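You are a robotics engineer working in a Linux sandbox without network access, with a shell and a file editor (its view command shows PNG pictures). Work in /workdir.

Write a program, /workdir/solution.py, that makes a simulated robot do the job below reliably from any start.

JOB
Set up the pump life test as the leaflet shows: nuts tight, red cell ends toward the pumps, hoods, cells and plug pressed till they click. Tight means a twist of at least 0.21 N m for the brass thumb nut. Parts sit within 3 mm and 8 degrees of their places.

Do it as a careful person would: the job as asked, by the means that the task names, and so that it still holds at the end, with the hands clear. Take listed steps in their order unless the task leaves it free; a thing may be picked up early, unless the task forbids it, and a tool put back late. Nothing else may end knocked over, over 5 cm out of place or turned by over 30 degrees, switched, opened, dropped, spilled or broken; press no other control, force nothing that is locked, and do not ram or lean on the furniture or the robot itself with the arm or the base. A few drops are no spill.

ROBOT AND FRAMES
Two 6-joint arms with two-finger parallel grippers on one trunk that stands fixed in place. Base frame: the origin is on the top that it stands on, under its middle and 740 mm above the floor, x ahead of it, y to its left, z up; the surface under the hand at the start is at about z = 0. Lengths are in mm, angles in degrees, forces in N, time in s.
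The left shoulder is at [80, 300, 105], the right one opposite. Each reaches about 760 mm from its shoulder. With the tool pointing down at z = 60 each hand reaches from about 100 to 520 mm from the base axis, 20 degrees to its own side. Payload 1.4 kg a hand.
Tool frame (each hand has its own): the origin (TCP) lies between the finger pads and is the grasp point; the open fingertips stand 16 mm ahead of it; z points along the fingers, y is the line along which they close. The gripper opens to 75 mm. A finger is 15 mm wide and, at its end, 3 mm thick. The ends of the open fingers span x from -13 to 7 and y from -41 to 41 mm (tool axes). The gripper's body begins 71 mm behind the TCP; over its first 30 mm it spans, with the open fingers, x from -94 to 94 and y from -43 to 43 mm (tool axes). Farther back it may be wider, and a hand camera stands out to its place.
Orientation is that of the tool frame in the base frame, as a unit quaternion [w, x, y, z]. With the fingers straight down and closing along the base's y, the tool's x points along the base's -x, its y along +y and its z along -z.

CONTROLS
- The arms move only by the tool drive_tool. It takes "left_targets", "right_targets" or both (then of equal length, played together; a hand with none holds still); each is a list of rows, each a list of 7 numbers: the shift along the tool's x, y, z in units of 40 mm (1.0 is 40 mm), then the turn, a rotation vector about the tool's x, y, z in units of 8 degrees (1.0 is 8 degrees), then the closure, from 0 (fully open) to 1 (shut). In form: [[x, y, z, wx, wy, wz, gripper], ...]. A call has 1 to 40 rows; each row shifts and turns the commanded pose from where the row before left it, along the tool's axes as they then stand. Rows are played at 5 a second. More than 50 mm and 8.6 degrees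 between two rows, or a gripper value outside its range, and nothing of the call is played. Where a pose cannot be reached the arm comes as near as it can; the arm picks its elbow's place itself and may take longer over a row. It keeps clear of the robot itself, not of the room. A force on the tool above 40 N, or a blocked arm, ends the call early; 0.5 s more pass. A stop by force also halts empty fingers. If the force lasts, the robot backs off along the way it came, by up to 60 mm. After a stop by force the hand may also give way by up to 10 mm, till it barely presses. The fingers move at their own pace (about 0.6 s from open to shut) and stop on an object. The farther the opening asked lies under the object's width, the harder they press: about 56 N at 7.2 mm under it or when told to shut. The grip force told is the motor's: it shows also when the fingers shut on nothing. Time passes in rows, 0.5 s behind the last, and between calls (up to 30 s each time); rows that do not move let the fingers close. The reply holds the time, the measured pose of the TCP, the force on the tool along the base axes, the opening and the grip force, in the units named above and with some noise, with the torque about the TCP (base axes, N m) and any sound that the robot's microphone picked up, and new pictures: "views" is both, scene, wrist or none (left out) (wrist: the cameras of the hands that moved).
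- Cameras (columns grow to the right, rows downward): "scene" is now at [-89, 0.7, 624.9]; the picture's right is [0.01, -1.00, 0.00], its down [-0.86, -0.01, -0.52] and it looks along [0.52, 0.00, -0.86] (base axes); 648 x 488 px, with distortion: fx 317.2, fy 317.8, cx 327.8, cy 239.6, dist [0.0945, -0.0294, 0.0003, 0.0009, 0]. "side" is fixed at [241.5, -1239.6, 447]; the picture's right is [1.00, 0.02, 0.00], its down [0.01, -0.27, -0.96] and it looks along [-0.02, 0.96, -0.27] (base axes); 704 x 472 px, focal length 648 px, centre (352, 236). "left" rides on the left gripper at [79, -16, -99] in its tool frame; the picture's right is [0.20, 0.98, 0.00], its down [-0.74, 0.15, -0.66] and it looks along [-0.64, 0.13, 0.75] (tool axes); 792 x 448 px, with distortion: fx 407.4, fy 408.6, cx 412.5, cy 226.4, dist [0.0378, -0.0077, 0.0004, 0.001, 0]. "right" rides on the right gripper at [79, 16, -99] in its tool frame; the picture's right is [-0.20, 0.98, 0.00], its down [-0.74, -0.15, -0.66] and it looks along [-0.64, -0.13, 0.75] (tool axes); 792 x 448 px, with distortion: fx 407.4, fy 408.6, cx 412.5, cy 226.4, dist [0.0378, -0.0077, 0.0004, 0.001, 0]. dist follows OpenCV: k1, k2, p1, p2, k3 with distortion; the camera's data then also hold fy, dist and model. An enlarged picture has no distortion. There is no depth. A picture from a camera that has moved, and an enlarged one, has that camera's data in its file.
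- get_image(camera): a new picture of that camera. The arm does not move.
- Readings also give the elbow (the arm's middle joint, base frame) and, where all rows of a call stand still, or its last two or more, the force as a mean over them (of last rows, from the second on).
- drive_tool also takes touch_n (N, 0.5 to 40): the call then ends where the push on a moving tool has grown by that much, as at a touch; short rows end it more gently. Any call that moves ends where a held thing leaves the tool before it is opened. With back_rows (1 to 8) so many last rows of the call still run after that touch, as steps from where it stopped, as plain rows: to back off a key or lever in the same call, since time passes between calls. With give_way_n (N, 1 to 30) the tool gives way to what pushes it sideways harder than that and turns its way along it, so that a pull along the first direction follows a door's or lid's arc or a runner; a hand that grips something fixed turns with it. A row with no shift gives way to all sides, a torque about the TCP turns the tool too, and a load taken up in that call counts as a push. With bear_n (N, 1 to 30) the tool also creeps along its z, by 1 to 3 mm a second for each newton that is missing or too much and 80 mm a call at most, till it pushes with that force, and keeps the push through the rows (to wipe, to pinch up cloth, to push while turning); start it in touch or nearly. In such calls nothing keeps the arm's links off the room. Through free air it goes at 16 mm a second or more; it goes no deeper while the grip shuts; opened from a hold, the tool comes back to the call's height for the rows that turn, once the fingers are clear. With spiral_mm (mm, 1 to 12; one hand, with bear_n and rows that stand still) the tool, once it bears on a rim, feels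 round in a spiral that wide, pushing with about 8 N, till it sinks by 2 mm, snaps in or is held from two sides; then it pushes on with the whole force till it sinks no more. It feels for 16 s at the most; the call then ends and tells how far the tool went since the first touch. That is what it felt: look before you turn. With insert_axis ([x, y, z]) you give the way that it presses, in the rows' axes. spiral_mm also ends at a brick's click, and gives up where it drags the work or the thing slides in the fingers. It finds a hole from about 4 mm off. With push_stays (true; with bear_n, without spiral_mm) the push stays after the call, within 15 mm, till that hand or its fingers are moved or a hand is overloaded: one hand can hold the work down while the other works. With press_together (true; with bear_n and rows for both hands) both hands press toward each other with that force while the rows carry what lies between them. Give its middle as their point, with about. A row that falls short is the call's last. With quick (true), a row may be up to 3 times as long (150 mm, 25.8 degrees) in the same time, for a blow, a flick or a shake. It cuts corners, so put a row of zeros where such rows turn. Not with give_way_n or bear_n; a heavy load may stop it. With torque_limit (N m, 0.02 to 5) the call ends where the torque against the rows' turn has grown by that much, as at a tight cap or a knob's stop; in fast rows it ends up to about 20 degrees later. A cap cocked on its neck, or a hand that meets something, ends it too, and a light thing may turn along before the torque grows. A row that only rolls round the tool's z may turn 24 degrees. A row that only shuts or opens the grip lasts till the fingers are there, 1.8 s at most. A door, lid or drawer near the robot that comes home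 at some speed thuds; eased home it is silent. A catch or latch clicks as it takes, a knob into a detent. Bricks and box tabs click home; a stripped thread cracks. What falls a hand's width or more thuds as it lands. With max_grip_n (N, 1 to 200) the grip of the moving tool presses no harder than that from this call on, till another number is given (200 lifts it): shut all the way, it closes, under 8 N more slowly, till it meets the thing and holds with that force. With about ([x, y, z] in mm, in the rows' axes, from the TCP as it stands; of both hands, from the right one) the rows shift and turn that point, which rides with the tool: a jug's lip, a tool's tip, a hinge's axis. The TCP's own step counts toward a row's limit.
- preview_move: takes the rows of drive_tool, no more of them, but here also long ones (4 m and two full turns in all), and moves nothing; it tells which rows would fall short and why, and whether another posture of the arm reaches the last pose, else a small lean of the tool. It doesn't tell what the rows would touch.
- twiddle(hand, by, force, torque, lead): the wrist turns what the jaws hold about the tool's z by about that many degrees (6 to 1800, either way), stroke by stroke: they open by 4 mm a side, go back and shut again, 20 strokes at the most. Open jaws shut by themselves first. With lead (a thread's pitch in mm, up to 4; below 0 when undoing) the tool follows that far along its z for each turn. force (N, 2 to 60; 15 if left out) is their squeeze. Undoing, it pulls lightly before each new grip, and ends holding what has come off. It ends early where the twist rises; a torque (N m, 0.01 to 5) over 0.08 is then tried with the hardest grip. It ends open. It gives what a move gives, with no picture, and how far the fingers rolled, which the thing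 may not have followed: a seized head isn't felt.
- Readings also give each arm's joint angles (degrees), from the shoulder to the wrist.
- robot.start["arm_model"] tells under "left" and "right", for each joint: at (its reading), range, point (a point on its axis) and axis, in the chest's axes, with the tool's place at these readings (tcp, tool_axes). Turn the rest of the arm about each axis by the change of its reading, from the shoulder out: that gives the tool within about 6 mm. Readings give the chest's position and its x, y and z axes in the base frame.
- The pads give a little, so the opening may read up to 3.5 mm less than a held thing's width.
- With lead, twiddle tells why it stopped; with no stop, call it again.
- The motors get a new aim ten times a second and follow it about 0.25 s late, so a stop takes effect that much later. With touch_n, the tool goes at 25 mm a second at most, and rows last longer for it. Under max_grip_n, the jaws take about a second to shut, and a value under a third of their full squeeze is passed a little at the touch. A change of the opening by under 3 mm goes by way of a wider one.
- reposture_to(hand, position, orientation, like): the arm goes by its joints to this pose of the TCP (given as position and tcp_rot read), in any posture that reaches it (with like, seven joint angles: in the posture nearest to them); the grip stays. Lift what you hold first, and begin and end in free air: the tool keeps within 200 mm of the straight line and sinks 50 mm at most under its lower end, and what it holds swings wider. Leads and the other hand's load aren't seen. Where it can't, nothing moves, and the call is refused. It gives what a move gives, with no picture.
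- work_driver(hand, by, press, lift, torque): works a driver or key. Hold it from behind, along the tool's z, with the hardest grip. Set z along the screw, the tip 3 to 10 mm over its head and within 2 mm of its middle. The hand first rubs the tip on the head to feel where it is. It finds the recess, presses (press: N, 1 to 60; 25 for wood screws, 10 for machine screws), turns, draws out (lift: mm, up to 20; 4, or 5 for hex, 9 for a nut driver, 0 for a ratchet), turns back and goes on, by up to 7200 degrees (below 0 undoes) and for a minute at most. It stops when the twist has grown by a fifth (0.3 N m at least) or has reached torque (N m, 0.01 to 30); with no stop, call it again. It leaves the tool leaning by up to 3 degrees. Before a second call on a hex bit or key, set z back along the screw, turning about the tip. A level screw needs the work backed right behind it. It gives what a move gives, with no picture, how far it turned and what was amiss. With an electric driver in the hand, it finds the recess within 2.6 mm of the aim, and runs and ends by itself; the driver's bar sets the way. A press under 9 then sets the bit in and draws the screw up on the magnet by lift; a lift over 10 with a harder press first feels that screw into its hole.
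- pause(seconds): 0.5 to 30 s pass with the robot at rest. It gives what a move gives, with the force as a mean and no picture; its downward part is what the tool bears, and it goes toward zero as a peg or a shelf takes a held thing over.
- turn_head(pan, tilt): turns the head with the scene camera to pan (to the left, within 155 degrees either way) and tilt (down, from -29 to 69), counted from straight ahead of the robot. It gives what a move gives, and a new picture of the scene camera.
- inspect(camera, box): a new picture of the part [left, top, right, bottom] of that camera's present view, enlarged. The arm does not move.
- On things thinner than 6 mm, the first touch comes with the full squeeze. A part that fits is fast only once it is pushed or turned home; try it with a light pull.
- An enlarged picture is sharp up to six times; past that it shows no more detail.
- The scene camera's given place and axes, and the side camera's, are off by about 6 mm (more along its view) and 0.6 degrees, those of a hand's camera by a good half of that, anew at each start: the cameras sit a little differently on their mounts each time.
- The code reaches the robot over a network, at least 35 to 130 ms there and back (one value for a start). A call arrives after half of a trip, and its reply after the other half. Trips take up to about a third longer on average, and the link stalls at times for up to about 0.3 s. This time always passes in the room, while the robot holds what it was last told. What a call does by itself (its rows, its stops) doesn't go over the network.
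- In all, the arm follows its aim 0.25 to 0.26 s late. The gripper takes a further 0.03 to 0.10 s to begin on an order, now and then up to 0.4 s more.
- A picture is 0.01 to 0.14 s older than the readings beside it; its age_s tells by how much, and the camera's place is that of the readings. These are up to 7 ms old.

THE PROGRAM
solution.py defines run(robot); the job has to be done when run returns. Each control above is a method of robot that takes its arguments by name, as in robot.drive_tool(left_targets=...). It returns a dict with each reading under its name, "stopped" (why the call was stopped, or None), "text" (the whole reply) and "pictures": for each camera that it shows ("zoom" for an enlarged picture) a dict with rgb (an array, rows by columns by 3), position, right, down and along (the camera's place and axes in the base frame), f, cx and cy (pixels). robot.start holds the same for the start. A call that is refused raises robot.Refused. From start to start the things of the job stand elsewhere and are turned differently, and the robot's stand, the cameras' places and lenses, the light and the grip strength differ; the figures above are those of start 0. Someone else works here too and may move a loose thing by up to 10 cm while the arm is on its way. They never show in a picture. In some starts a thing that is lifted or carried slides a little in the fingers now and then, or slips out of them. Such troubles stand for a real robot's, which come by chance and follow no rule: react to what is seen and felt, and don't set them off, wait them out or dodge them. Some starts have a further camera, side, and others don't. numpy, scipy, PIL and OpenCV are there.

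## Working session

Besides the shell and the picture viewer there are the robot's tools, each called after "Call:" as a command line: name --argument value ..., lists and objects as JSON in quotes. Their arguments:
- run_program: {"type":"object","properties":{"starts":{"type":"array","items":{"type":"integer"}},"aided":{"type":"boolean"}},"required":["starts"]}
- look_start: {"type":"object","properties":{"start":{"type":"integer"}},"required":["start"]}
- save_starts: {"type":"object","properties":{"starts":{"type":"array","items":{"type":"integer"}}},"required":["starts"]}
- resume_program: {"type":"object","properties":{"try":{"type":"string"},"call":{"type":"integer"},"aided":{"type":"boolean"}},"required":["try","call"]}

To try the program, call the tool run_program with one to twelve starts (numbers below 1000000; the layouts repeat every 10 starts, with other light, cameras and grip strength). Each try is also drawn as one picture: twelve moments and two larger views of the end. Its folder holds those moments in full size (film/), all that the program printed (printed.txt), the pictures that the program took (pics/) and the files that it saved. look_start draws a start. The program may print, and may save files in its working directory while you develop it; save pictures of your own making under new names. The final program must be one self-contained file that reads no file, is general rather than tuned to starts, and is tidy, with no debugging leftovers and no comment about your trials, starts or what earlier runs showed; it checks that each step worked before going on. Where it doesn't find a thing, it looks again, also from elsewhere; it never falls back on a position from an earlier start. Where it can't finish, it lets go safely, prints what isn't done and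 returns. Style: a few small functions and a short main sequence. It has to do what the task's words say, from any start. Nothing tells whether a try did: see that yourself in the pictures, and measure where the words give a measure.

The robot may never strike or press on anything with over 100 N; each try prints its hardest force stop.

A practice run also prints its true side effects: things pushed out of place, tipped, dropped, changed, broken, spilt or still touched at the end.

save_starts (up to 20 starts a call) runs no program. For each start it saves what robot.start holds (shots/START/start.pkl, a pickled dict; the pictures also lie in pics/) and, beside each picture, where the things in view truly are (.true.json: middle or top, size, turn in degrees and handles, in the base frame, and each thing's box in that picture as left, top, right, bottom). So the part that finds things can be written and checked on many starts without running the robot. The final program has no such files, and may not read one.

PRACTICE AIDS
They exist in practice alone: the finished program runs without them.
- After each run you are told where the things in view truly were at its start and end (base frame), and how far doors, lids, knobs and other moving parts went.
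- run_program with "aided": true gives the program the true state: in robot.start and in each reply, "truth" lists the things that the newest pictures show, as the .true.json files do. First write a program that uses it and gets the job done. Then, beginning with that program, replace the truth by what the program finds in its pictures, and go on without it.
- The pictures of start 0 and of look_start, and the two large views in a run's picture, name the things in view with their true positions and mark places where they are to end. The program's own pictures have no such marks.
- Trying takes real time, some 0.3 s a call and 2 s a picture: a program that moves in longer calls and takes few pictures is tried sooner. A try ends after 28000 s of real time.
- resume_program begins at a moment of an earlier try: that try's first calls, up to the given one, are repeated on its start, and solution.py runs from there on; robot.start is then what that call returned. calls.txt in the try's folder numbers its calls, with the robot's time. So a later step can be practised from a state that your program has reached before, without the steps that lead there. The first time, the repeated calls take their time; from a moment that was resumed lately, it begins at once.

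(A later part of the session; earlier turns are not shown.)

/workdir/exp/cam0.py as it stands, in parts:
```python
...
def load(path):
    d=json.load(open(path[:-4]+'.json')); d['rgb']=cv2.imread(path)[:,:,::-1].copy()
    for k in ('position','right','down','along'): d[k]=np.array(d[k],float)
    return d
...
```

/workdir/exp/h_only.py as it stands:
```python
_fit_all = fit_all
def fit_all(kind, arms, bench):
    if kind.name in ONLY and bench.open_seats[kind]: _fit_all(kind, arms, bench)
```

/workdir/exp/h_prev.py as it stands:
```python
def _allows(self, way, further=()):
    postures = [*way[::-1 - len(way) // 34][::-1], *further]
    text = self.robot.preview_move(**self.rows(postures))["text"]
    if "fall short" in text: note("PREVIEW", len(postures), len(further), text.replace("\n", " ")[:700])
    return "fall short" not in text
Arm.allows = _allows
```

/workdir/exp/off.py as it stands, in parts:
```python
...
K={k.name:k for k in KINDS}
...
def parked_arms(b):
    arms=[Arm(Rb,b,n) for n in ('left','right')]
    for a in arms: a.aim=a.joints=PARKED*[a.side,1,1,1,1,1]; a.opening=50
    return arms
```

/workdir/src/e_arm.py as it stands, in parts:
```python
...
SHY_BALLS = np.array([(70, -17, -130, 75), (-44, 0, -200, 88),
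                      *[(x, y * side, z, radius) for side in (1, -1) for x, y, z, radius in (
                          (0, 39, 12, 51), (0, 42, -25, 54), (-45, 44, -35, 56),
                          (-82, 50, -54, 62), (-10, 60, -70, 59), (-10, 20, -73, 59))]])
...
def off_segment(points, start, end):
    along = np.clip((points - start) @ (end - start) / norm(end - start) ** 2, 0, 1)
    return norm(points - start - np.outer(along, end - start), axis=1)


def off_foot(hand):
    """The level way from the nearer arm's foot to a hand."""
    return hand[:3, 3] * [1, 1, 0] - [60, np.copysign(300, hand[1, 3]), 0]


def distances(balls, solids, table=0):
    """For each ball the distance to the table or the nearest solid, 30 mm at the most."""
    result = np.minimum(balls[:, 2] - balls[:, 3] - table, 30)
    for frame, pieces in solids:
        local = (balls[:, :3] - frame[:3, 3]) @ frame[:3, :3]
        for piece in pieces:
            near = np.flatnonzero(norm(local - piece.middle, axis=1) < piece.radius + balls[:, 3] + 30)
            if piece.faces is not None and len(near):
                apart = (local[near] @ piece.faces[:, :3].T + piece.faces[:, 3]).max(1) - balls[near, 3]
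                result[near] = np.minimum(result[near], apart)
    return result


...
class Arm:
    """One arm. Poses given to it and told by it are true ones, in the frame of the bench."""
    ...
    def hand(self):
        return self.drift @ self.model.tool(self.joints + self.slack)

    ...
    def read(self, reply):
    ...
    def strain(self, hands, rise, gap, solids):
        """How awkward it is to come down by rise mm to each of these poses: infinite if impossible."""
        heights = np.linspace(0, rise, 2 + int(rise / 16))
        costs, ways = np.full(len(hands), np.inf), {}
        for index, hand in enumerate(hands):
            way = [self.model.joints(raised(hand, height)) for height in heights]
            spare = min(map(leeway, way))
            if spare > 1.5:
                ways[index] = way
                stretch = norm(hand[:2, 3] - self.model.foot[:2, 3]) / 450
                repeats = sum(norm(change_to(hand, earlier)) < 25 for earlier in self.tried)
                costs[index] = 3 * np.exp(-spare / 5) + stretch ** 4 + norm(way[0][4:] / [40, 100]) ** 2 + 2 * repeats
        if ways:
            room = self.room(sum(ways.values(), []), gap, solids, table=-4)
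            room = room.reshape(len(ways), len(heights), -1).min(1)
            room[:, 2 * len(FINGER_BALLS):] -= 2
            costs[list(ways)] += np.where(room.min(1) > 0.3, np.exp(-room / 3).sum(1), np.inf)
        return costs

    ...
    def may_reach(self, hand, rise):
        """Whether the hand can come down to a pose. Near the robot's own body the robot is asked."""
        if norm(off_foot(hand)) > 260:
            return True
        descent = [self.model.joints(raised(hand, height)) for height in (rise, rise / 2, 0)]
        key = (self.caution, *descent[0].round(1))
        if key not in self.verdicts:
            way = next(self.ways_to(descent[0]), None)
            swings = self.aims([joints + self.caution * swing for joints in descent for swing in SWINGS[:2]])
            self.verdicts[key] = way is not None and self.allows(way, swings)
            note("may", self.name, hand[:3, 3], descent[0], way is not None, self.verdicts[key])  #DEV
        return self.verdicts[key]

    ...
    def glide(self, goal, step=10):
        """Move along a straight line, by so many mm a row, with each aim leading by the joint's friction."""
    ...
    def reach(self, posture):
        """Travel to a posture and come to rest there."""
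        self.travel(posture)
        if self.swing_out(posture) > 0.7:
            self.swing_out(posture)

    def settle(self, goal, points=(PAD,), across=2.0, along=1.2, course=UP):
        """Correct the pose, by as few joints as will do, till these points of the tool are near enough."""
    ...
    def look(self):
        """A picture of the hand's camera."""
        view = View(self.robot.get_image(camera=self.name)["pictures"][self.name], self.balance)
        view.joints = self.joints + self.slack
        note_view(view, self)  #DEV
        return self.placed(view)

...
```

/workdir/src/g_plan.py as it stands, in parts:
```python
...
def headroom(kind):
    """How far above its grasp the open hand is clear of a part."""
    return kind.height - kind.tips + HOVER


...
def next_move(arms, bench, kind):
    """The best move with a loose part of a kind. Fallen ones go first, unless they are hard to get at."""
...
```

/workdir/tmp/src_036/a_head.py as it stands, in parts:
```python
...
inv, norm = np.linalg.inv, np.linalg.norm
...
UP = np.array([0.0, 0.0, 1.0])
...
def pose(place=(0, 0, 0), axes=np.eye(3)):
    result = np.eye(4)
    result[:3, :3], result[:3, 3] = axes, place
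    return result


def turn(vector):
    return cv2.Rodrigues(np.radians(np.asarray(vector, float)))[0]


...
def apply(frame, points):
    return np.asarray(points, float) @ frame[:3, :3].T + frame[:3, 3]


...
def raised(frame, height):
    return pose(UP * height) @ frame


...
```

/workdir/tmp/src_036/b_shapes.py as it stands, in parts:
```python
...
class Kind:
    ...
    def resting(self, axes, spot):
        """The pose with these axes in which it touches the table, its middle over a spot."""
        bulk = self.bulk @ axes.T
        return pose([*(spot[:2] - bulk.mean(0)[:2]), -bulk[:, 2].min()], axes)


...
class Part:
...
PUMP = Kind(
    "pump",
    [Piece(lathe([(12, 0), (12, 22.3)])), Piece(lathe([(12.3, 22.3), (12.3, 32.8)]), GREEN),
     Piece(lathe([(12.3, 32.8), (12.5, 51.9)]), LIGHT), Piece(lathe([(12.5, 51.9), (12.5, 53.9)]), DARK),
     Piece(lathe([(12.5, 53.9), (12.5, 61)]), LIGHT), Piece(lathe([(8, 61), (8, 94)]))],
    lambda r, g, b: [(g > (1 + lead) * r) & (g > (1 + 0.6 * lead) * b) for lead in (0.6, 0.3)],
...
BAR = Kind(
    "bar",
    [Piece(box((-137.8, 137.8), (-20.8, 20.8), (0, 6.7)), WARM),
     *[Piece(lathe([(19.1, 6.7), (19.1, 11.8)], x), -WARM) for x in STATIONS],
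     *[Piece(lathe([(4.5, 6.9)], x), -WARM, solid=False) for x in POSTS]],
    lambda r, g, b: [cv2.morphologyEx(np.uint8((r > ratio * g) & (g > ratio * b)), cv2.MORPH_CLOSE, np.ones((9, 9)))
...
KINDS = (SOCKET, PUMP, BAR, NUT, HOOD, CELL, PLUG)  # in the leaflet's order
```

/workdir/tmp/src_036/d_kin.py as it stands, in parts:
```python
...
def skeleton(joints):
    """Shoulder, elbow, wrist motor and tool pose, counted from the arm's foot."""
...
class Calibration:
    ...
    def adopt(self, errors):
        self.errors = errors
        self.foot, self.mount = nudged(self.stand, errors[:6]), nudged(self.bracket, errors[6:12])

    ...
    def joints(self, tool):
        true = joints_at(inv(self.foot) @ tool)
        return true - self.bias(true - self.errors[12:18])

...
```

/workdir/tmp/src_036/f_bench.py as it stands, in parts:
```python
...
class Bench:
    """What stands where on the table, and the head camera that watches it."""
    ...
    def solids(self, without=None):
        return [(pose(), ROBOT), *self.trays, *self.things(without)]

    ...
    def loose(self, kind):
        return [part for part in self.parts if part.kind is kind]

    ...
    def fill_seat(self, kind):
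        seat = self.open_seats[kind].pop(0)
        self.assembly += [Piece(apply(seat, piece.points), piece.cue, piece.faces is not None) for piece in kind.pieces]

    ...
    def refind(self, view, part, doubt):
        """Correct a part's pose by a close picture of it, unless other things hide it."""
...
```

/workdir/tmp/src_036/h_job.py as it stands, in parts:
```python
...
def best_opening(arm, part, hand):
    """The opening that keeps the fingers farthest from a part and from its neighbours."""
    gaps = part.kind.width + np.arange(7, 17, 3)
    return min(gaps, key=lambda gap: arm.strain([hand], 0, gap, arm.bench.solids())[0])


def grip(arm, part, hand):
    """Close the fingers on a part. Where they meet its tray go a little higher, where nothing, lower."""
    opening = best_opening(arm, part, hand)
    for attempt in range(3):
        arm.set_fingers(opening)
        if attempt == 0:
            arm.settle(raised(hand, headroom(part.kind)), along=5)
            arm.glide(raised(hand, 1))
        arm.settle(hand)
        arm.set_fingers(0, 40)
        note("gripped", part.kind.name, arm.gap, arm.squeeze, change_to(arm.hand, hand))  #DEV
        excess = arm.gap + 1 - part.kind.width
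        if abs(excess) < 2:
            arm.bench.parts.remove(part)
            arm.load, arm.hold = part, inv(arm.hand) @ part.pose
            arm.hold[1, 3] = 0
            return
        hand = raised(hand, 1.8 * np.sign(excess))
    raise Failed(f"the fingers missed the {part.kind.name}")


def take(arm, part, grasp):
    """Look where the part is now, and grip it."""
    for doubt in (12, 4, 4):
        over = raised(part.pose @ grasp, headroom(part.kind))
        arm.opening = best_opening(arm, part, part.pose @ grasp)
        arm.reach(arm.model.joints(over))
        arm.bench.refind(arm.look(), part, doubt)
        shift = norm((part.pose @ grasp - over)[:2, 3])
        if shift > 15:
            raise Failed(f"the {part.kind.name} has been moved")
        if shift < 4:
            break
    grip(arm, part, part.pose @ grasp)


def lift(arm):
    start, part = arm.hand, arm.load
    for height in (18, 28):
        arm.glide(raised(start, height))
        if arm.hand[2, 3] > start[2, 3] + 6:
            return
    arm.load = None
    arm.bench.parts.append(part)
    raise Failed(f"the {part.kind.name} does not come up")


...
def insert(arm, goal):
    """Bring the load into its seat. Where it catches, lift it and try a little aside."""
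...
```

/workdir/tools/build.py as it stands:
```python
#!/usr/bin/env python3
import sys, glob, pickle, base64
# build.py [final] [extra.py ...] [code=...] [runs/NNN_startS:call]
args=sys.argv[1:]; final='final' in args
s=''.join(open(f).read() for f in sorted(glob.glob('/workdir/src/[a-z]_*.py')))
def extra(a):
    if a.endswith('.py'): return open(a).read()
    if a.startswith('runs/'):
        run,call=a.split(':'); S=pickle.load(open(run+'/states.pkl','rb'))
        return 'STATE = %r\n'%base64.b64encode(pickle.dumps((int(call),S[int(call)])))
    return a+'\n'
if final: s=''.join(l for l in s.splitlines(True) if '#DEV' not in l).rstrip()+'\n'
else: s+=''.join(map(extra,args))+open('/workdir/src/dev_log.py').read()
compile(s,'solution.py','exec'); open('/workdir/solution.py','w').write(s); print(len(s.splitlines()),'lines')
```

```bash
cd /workdir && python3 - <<'EOF'
import sys; sys.path.insert(0,'tools'); from ed import sub
sub('e_arm.py',
'''def distances(balls, solids, table=0):
''','''def backed(hand, rise):
    """A hand pose raised straight up, or along the fingers where they point at an arm's foot close by."""
    along, away = hand[:3, 2], off_foot(hand)
    return pose(rise * (along / along[2] if norm(away) < 105 and along @ away < 0 else UP)) @ hand


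def distances(balls, solids, table=0):
''',
'''            way = [self.model.joints(raised(hand, height)) for height in heights]
''','''            way = [self.model.joints(backed(hand, height)) for height in heights]
''',
'''        descent = [self.model.joints(raised(hand, height)) for height in (rise, rise / 2, 0)]
''','''        descent = [self.model.joints(backed(hand, height)) for height in (rise, rise / 2, 0)]
''')
sub('h_job.py',
'''            arm.settle(raised(hand, headroom(part.kind)), along=5)
''','''            arm.settle(backed(hand, headroom(part.kind)), along=5)
''',
'''        over = raised(part.pose @ grasp, headroom(part.kind))
        arm.opening = best_opening(arm, part, part.pose @ grasp)
        arm.reach(arm.model.joints(over))
        arm.bench.refind(arm.look(), part, doubt)
        shift = norm((part.pose @ grasp - over)[:2, 3])
''','''        hand = part.pose @ grasp
        arm.opening = best_opening(arm, part, hand)
        arm.reach(arm.model.joints(backed(hand, headroom(part.kind))))
        arm.bench.refind(arm.look(), part, doubt)
        shift = norm((part.pose @ grasp - hand)[:2, 3])
''',
'''        arm.glide(raised(start, height))
''','''        arm.glide(backed(start, height))
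''')
EOF
python3 tools/build.py exp/h_prev.py exp/h_only.py "ONLY=['socket']" runs/037_start274:203
```

```text
1862 lines
```

Call:
resume_program --try "runs/036_start274" --call 381

```text
start 274: the program ran to its end; ended at 456 s after 85 calls; force stops 0; side effects: none; picture: runs/041_start274/film.png
truly, at the start (base frame, mm): clamp bar middle [420.0, 45.0, 20.0], turned -90.0 degrees; contact socket middle [200.0, 329.0, 13.0], turned -85.0 degrees; green-banded pump middle [340.0, 325.0, 55.0], turned -90.0 degrees; contact socket middle [115.0, 199.0, 13.0], turned -104.0 degrees; green-banded pump middle [400.0, 325.0, 55.0], turned -20.0 degrees; contact socket middle [198.0, 267.0, 13.0], turned -125.0 degrees; green-banded pump middle [340.0, 265.0, 55.0], turned 50.0 degrees; contact socket middle [273.0, 301.0, 13.0], turned -91.0 degrees; green-banded pump middle [400.0, 265.0, 55.0], turned 120.0 degrees; blue battery cell middle [400.0, -148.0, 13.0], turned -90.0 degrees; mist hood middle [104.0, -43.0, 25.0], turned -104.0 degrees; blue battery cell middle [400.0, -194.0, 13.0], turned 90.0 degrees; mist hood middle [90.0, -123.0, 25.0], turned -95.0 degrees; blue battery cell middle [400.0, -240.0, 13.0], turned 90.0 degrees; mist hood middle [181.0, -149.0, 25.0], turned -62.0 degrees; blue battery cell middle [399.0, -286.0, 13.0], turned -91.0 degrees
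truly, at the end (base frame, mm): clamp bar middle [420.0, 45.0, 20.0], turned -90.0 degrees; contact socket middle [299.0, 120.0, 25.0], turned -157.0 degrees; green-banded pump middle [340.0, 325.0, 55.0], turned -90.0 degrees; contact socket middle [300.0, 71.0, 25.0], turned -133.0 degrees; green-banded pump middle [400.0, 325.0, 55.0], turned -20.0 degrees; contact socket middle [299.0, 20.0, 25.0], turned 148.0 degrees; green-banded pump middle [340.0, 265.0, 55.0], turned 50.0 degrees; contact socket middle [300.0, -29.0, 25.0], turned 150.0 degrees; green-banded pump middle [400.0, 265.0, 55.0], turned 120.0 degrees; blue battery cell middle [400.0, -148.0, 13.0], turned -90.0 degrees; mist hood middle [104.0, -43.0, 25.0], turned -104.0 degrees; blue battery cell middle [400.0, -194.0, 13.0], turned 90.0 degrees; mist hood middle [90.0, -123.0, 25.0], turned -95.0 degrees; blue battery cell middle [400.0, -240.0, 13.0], turned 90.0 degrees; mist hood middle [181.0, -149.0, 25.0], turned -62.0 degrees; blue battery cell middle [399.0, -286.0, 13.0], turned -91.0 degrees
The pump life test is set up.
```

```bash
cd /workdir && tail -n +4 runs/041_start274/log.txt | grep -v "True True" | cut -c1-200 | head -70
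```

```text
[232 366s 30r] PREVIEW 36 6 left hand would fall short: row 30, 33, 35 (row 30: the arm would meet the robot's body; short by 12.0 mm and 0.0 degrees; no clear posture reaches the last pose from here;
[232 366s 30r] may left [118.88 145.8   24.3 ] [-86.31  19.96  25.16 -14.93   7.57 -16.45] True False
[236 366s 33r] MOVE socket left False 8.93 [123.56 284.27   0.  ] [225. 270.   0.] lean -35.0
[237 366s 33r] travel [ 27.29   1.44  47.86 -17.56 -10.83  12.59] rows 12 spare [ 0.56 30.    9.76]
[239 386s 39r]   swing [ 27.29   1.44  47.86 -17.56 -10.83  12.59] off [ 0.44 -0.14 -0.72  0.7   0.39 -0.21] F [0.6 0.9 0.1]
[240 388s 42r]   swing [ 27.29   1.44  47.86 -17.56 -10.83  12.59] off [-0.29 -0.12  0.41 -0.39 -0.03  0.17] F [-0.2 -0.5  0.1]
[241 388s 43r] refind socket 0.68 85.56 moved [ 0.73 -0.02  0.01  0.    0.    0.15] z 1.58
[242 390s 45r]   settle 0.92 [ 1.47  0.98  1.3  -0.1   0.03  0.28] [ 0.27  0.22 -0.51  0.37 -0.06 -0.03]
[243 391s 47r] glide [-10.68 -10.32 -21.4 ] miss [ 0.66  0.39 -0.56 -0.07 -0.1   0.14]
[243 391s 47r]   settle 1.36 [ 0.66  0.39 -1.56 -0.07 -0.1   0.14] [ 0.36  0.35  0.04 -0.48  0.01 -0.14]
[244 393s 50r]   settle 0.5 [-0.62  0.19  0.41 -0.32  0.39  0.22] [ 0.54  0.43 -0.09  0.2  -0.   -0.2 ]
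[245 395s 52r] gripped socket 32.4 34.8 [ 0.37 -0.21 -0.34  0.24 -0.32 -0.24]
[246 397s 56r] glide [ 9.12  8.43 18.  ] miss [ 2.52  0.51  0.84  0.03 -0.02 -0.  ]
[247 397s 59r] travel [ 27.28   5.05  43.82 -26.44 -26.88  41.71] rows 7 spare [-1.19  8.8   8.  ]
[249 402s 67r]   swing [ 27.28   5.05  43.82 -26.44 -26.88  41.71] off [-0.32 -0.2   0.3  -0.08  0.08  0.09] F [-0.7 -0.5 -0.6]
[250 402s 69r] drift 0.08 9.14 [0. 0. 0. 0. 0. 0.]
[250 402s 69r] hold socket 0 [ 0.68  0.06  0.1  -0.47  0.24] [ 0.74  0.65 -0.13 -1.47  0.14] [ 0.73  0.95 -0.12 -1.31  0.96]
[250 402s 69r] line up [ 1.4   1.03 -0.05  0.15 -0.15  0.28]
[251 404s 72r] glide [  1.32   0.97 -18.04] miss [ 0.66  0.85 -1.04  0.1  -0.16  0.16]
[252 406s 75r] push 5 [-0.53 -0.06  0.21  0.14  0.13 -0.2 ] [-0.2  0.8  3.8] clicks 0
[252 406s 75r] PRESSED socket True 5 [-0.6   0.    0.2   0.14  0.13 -0.2 ]
[255 409s 80r] glide [-0.04  0.54 22.94] miss [ 0.85  0.73 -1.46  0.17 -0.1  -0.14]
[256 409s 81r] travel [ 95. -20.  15.  -8.   0.   0.] rows 12 spare [ 1.    7.72 30.  ]
[258 414s 86r]   swing [ 95. -20.  15.  -8.   0.   0.] off [ 0.08 -0.03 -0.08  0.04 -0.17  0.  ] F [0.  0.9 1. ]
[261 414s 90r] parts [('bar', 416, 52), ('socket', 224, 270), ('hood', 178, -143), ('hood', 87, -118), ('hood', 141, -218), ('hood', 101, -38), ('pump', 335, 271), ('pump', 395, 332), ('pump', 395, 27
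[264 414s 94r] MOVE socket left True 1.75 [223.85 269.57   0.  ] [295.88 126.1   12.  ] lean 12.0
[265 414s 94r] travel [-10.27 -25.6   49.89 -36.87   4.54  34.01] rows 12 spare [ 1.   30.    8.15]
[267 423s 99r]   swing [-10.27 -25.6   49.89 -36.87   4.54  34.01] off [ 0.17 -0.14  0.06 -0.04 -0.04 -0.23] F [-0.9 -0.2 -1. ]
[268 423s 100r] refind socket 0.72 94.24 moved [ 0.55  0.37  0.01 -0.   -0.    0.27] z 0.56
[269 424s 101r]   settle 0.29 [ 0.58 -0.15 -0.07  0.02  0.08  0.33] [-0.    0.26 -0.12 -0.01  0.06  0.33]
[270 426s 103r] glide [  0.58  -0.15 -22.77] miss [ 1.1   0.01  0.53  0.03 -0.22 -0.03]
[270 426s 103r]   settle 0.68 [ 1.1   0.01 -0.47  0.03 -0.22 -0.03] [ 0.16  0.06  0.05 -0.37  0.02 -0.07]
[271 428s 106r] gripped socket 32.6 36.3 [-0.73 -0.18  0.76 -0.1   0.01  0.19]
[272 429s 108r] glide [ 0.  0. 18.] miss [ 1.02  0.08 -0.11 -0.   -0.13 -0.08]
[273 429s 109r] travel [-37.8    4.1   25.37 -42.24 -10.   -36.29] rows 21 spare [ 1.    8.31 14.19]
[275 436s 122r]   swing [-37.8    4.1   25.37 -42.24 -10.   -36.29] off [-0.   -0.25  0.12  0.07  0.14  0.15] F [ 0.2  0.3 -0.3]
[276 436s 123r] drift 0.87 738.51 [ 0.88  0.66 -0.01  0.13 -0.05  0.18]
[276 436s 123r] hold socket 0 [ 0.56  0.2  -0.    0.12 -1.  ] [ 0.59 -0.13  0.18  1.37 -0.59] [ 0.72 -0.28  0.01 -0.37 -3.2 ]
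[276 436s 123r] line up [-0.43 -1.67 -0.46  0.76  0.46 -0.33]
[276 436s 123r]   settle 5.58 [ 0.86 -3.33 -1.88 -0.1  -0.63 -0.35] [-0.6   0.18  0.27 -1.03  0.35  0.21]
[277 438s 127r]   swing [-38.39   4.05  25.76 -43.22  -9.5  -35.94] off [-0.28  0.13  0.05 -0.27  0.13  0.17] F [ 0.3 -0.4 -0.8]
[277 438s 127r]   settle 1.87 [ 0.06  1.19  0.88 -0.06  0.11  0.07] [ 0.26 -0.15 -0.05  0.28 -0.15 -0.17]
[278 441s 130r]   settle 0.57 [-0.05 -0.01  0.89 -0.34  0.28 -0.02] [ 0.09 -0.02 -0.18  0.26 -0.48 -0.19]
[279 442s 134r] DIP socket 0 5.86 [-0.6   0.66  0.14  0.96  0.44  0.02]
[280 444s 136r] push 5 [-0.53  0.53 -0.22  0.93  0.41  0.05] [ 0.3 -1.5  5. ] clicks 0
[280 444s 136r] PRESSED socket True 5 [-0.71  0.95 -0.27  0.93  0.41  0.05]
[283 448s 141r] glide [-0.27 -0.14 23.59] miss [ 1.76 -1.34  0.92 -0.22 -0.28  0.06]
[284 448s 142r] drift 0.77 707.04 [-0.26 -0.58  0.3   0.01 -0.02 -0.01]
[284 448s 142r] SEATED socket 0.64 [-1.02  0.77 -0.49 -0.   -0.    0.  ] 66.16
[285 448s 143r] travel [ 95. -20.  15.  -8.   0.   0.] rows 26 spare [ 0.9   8.72 30.  ]
[287 456s 152r]   swing [ 95. -20.  15.  -8.   0.   0.] off [ 0.45  0.11 -0.45  0.08 -0.12 -0.46] F [ 0.2 -0.1  0.9]
[288 456s 153r] ALLDONE {'pump': 4, 'bar': 1, 'nut': 2, 'hood': 4, 'cell': 4, 'plug': 1}
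[288 456s 153r] END
```

```bash
cd /workdir && cat > exp/moved.py <<'EOF'
exec(open('/workdir/exp/off.py').read())
import time
def allows(self, way, further=()):
    for q in [*way,*further]:
        sh,el,m,t=skeleton(q); P=apply(t,SHY_BALLS[:,:3]*[1,self.side,1])
        if (off_segment(P,sh,el)-SHY_BALLS[:,3]).min()<-4: return False
        if (off_segment(P,*self.other_arm)-SHY_BALLS[:,3]).min()<22: return False
    return True
Arm.allows=allows
def state(run,s):
    b=Bench(Rb); vars(b).update(s['b'])
    b.trays=[(p,PUMP.tray if n==2 else BAR.tray) for p,n in s['trays']]
    for n,c in s['filled'].items():
        for _ in range(c): b.fill_seat(K[n])
    b.parts=[Part(K[n],p) for n,p in s['parts']]
    arms=parked_arms(b)
    for a,d in zip(arms,s['arms']): a.model.bracket=d['bracket']; a.model.adopt(d['errors'])
    return b,arms
def case(seed):
    rng=np.random.default_rng(seed)
    runs=[r for r in sorted(glob.glob('runs/028_*')+glob.glob('runs/035_*')) if os.path.exists(r+'/states.pkl')]
    while True:
        run=runs[rng.integers(len(runs))]; S=pickle.load(open(run+'/states.pkl','rb')); call=list(S)[rng.integers(len(S))]
        b,arms=state(run,S[call]); kind=next(k for k in KINDS if b.open_seats[k])
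        if b.loose(kind) and kind is not BAR: break
    part=b.loose(kind)[rng.integers(len(b.loose(kind)))]; old=part.pose
    for _ in range(300):
        place=old[:3,3]*[1,1,0]+turn(UP*rng.uniform(0,360))@[rng.uniform(30,100),0,0]
        part.pose=kind.resting(turn(UP*rng.uniform(-25,25))@old[:3,:3],place)
        pts=apply(part.pose,kind.bulk)
        if distances(np.c_[pts,np.zeros(len(pts))],b.solids(part),-100).min()>6: break
    else: return None
    for o in b.loose(kind):
        if o is not part: b.parts.remove(o); b.fill_seat(kind) if len(b.open_seats[kind])>1 else 0
    return run,b,arms,kind,part,old
import os
if len(sys.argv)>2:
  for seed in range(int(sys.argv[1]),int(sys.argv[2])):
    c=case(seed)
    if not c: continue
    run,b,arms,kind,part,old=c; t=time.time()
    try: m=next_move(arms,b,kind); res='ok %s %.1f %s %s dare%d'%(m.arm.name,m.cost,m.final,'' if m.part is part else 'CLEAR',arms[0].daring)
    except Failed as e: res='FAIL'
    print(seed,run[-9:],kind.name,old[:2,3].round(),part.pose[:2,3].round(),'fx',apply(inv(b.fixture),part.pose[:3,3])[:2].round(),res,'%.0fs'%(time.time()-t),flush=True)
EOF
export OMP_NUM_THREADS=1 OPENBLAS_NUM_THREADS=1; (timeout 550 python3 exp/moved.py 0 400 > tmp/mv0.txt 2>&1 &) ; timeout 550 python3 exp/moved.py 1000 1400 > tmp/mv1.txt 2>&1; cat tmp/mv0.txt tmp/mv1.txt | wc -l; grep -h -E "FAIL|CLEAR|dare[12]|Error" tmp/mv0.txt tmp/mv1.txt
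```

```text
149
1000 _start263 nut [ 173. -285.] [ 122. -323.] fx [-179. -315.] ok right 7.6 False  dare10 8s
```

```bash
cd /workdir && cat tmp/mv0.txt tmp/mv1.txt | awk '{print $3}' | sort | uniq -c; grep -h " False " tmp/mv0.txt tmp/mv1.txt; export OMP_NUM_THREADS=1 OPENBLAS_NUM_THREADS=1; python3 - <<'EOF'
import sys,time; sys.argv=sys.argv[:1]
exec(open('/workdir/exp/moved.py').read())
import cProfile,pstats
cProfile.run('[case(s) for s in range(5)]','/tmp/p'); pstats.Stats('/tmp/p').sort_stats('cumtime').print_stats(8)
EOF
tail -5 tmp/mv0.txt
```

```text
     45 cell
     25 hood
     18 nut
      6 plug
     32 pump
     23 socket
4 start1046 cell [135. -88.] [ 38. -93.] fx [-267.  -82.] ok right 5.7 False  dare0 33s
5 start1036 cell [ 443. -244.] [ 395. -250.] fx [  91. -244.] ok right 5.3 False  dare0 27s
14 _start262 cell [ 454. -236.] [ 430. -322.] fx [ 115. -325.] ok right 5.2 False  dare0 33s
17 start1075 cell [ 450. -214.] [ 400. -234.] fx [  90. -278.] ok right 4.9 False  dare0 38s
18 _start263 cell [ 441. -295.] [ 528. -246.] fx [ 226. -236.] ok right 5.9 False  dare0 34s
19 start1029 nut [ 151. -304.] [ 146. -270.] fx [-165. -263.] ok right 6.0 False  dare0 4s
26 start1099 nut [ 154. -298.] [ 157. -264.] fx [-157. -262.] ok right 5.9 False  dare0 4s
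27 _start251 cell [ 417. -257.] [ 457. -220.] fx [ 183. -263.] ok right 4.9 False  dare0 24s
28 start1036 cell [ 443. -244.] [ 448. -277.] fx [ 144. -272.] ok right 5.5 False  dare0 30s
31 start1029 cell [ 449. -245.] [ 522. -213.] fx [ 212. -208.] ok right 5.8 False  dare0 42s
42 _start260 cell [ 450. -278.] [ 502. -340.] fx [ 191. -347.] ok right 5.8 False  dare0 37s
46 start1009 cell [ 447. -238.] [ 493. -215.] fx [ 185. -216.] ok right 5.6 False  dare0 38s
47 _start261 cell [ 400. -251.] [ 365. -242.] fx [ 108. -291.] ok right 4.6 False  dare0 9s
50 start1081 cell [ 399. -260.] [ 307. -289.] fx [  51. -329.] ok right 4.5 False  dare0 12s
56 _start268 cell [ 448. -242.] [ 530. -252.] fx [ 221. -249.] ok right 6.0 False  dare0 32s
61 start1075 cell [ 449. -241.] [ 436. -299.] fx [ 126. -343.] ok right 5.0 False  dare0 47s
65 _start262 socket [155. 249.] [122. 281.] fx [-193.  278.] ok right 16.0 False  dare0 8s
72 start1114 cell [ 396. -190.] [ 403. -151.] fx [ 145. -201.] ok right 4.7 False  dare0 15s
73 start1099 nut [ 154. -298.] [ 138. -252.] fx [-177. -250.] ok right 6.7 False  dare0 6s
1000 _start263 nut [ 173. -285.] [ 122. -323.] fx [-179. -315.] ok right 7.6 False  dare10 8s
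1002 start1108 cell [ 441. -228.] [ 507. -168.] fx [ 206. -179.] ok right 7.8 False  dare0 28s
1013 _start262 cell [ 461. -267.] [ 435. -321.] fx [ 119. -324.] ok right 5.2 False  dare0 35s
1023 start1036 cell [ 443. -244.] [ 515. -288.] fx [ 210. -283.] ok right 5.9 False  dare0 25s
1025 start1075 cell [ 450. -214.] [ 477. -174.] fx [ 167. -218.] ok right 5.4 False  dare0 39s
1028 start1029 cell [ 450. -291.] [ 433. -329.] fx [ 122. -323.] ok right 5.2 False  dare0 40s
1029 start1029 cell [ 449. -245.] [ 492. -232.] fx [ 182. -227.] ok right 5.6 False  dare0 42s
1032 _start269 cell [ 457. -230.] [ 469. -130.] fx [ 152. -139.] ok right 8.3 False  dare0 43s
1033 start1032 cell [ 443. -246.] [ 509. -281.] fx [ 206. -274.] ok right 5.7 False  dare0 32s
1039 start1009 cell [ 447. -238.] [ 371. -265.] fx [  62. -266.] ok right 4.9 False  dare0 39s
1040 _start266 cell [ 445. -246.] [ 429. -322.] fx [ 122. -315.] ok right 5.2 False  dare0 29s
1041 start1108 cell [ 441. -228.] [ 368. -175.] fx [  66. -186.] ok right 8.8 False  dare0 27s
1045 start1046 cell [ 445. -248.] [ 434. -316.] fx [ 127. -307.] ok right 5.2 False  dare0 33s
1048 start1046 cell [ 446. -309.] [ 473. -292.] fx [ 167. -283.] ok right 5.6 False  dare0 33s
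1055 start1000 cell [ 447. -238.] [ 419. -223.] fx [ 111. -225.] ok right 5.3 False  dare0 34s
1057 start1099 nut [ 154. -298.] [ 134. -261.] fx [-180. -259.] ok right 8.9 False  dare0 4s
1068 _start260 cell [ 450. -232.] [ 485. -175.] fx [ 174. -182.] ok right 7.8 False  dare0 36s
Thu Dec 24 05:14:06 2026    /tmp/p

         67286 function calls (67264 primitive calls) in 0.290 seconds

   Ordered by: cumulative time
   List reduced from 244 to 8 due to restriction <8>

   ncalls  tottime  percall  cumtime  percall filename:lineno(function)
        1    0.000    0.000    0.290    0.290 {built-in method builtins.exec}
        1    0.002    0.002    0.290    0.290 <string>:1(<module>)
        5    0.002    0.000    0.287    0.057 <string>:19(case)
        5    0.000    0.000    0.236    0.047 <string>:10(state)
       15    0.022    0.001    0.151    0.010 /workdir/src/c_vision.py:6(__init__)
        5    0.000    0.000    0.101    0.020 <string>:38(parked_arms)
       10    0.000    0.000    0.101    0.010 /workdir/src/e_arm.py:78(__init__)
       52    0.001    0.000    0.089    0.002 /workdir/src/f_bench.py:157(fill_seat)


69 _start260 hood [ 120. -127.] [ 148. -189.] fx [-163. -196.] ok right 1.1 True  dare0 2s
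70 start1036 nut [ 188. -302.] [ 145. -214.] fx [-159. -206.] ok right 3.7 True  dare0 1s
71 start1114 pump [399. 329.] [317. 383.] fx [ 59. 333.] ok left 0.6 True  dare0 0s
72 start1114 cell [ 396. -190.] [ 403. -151.] fx [ 145. -201.] ok right 4.7 False  dare0 15s
73 start1099 nut [ 154. -298.] [ 138. -252.] fx [-177. -250.] ok right 6.7 False  dare0 6s
```

```bash
cd /workdir && python3 tools/build.py
```

```text
1851 lines
```

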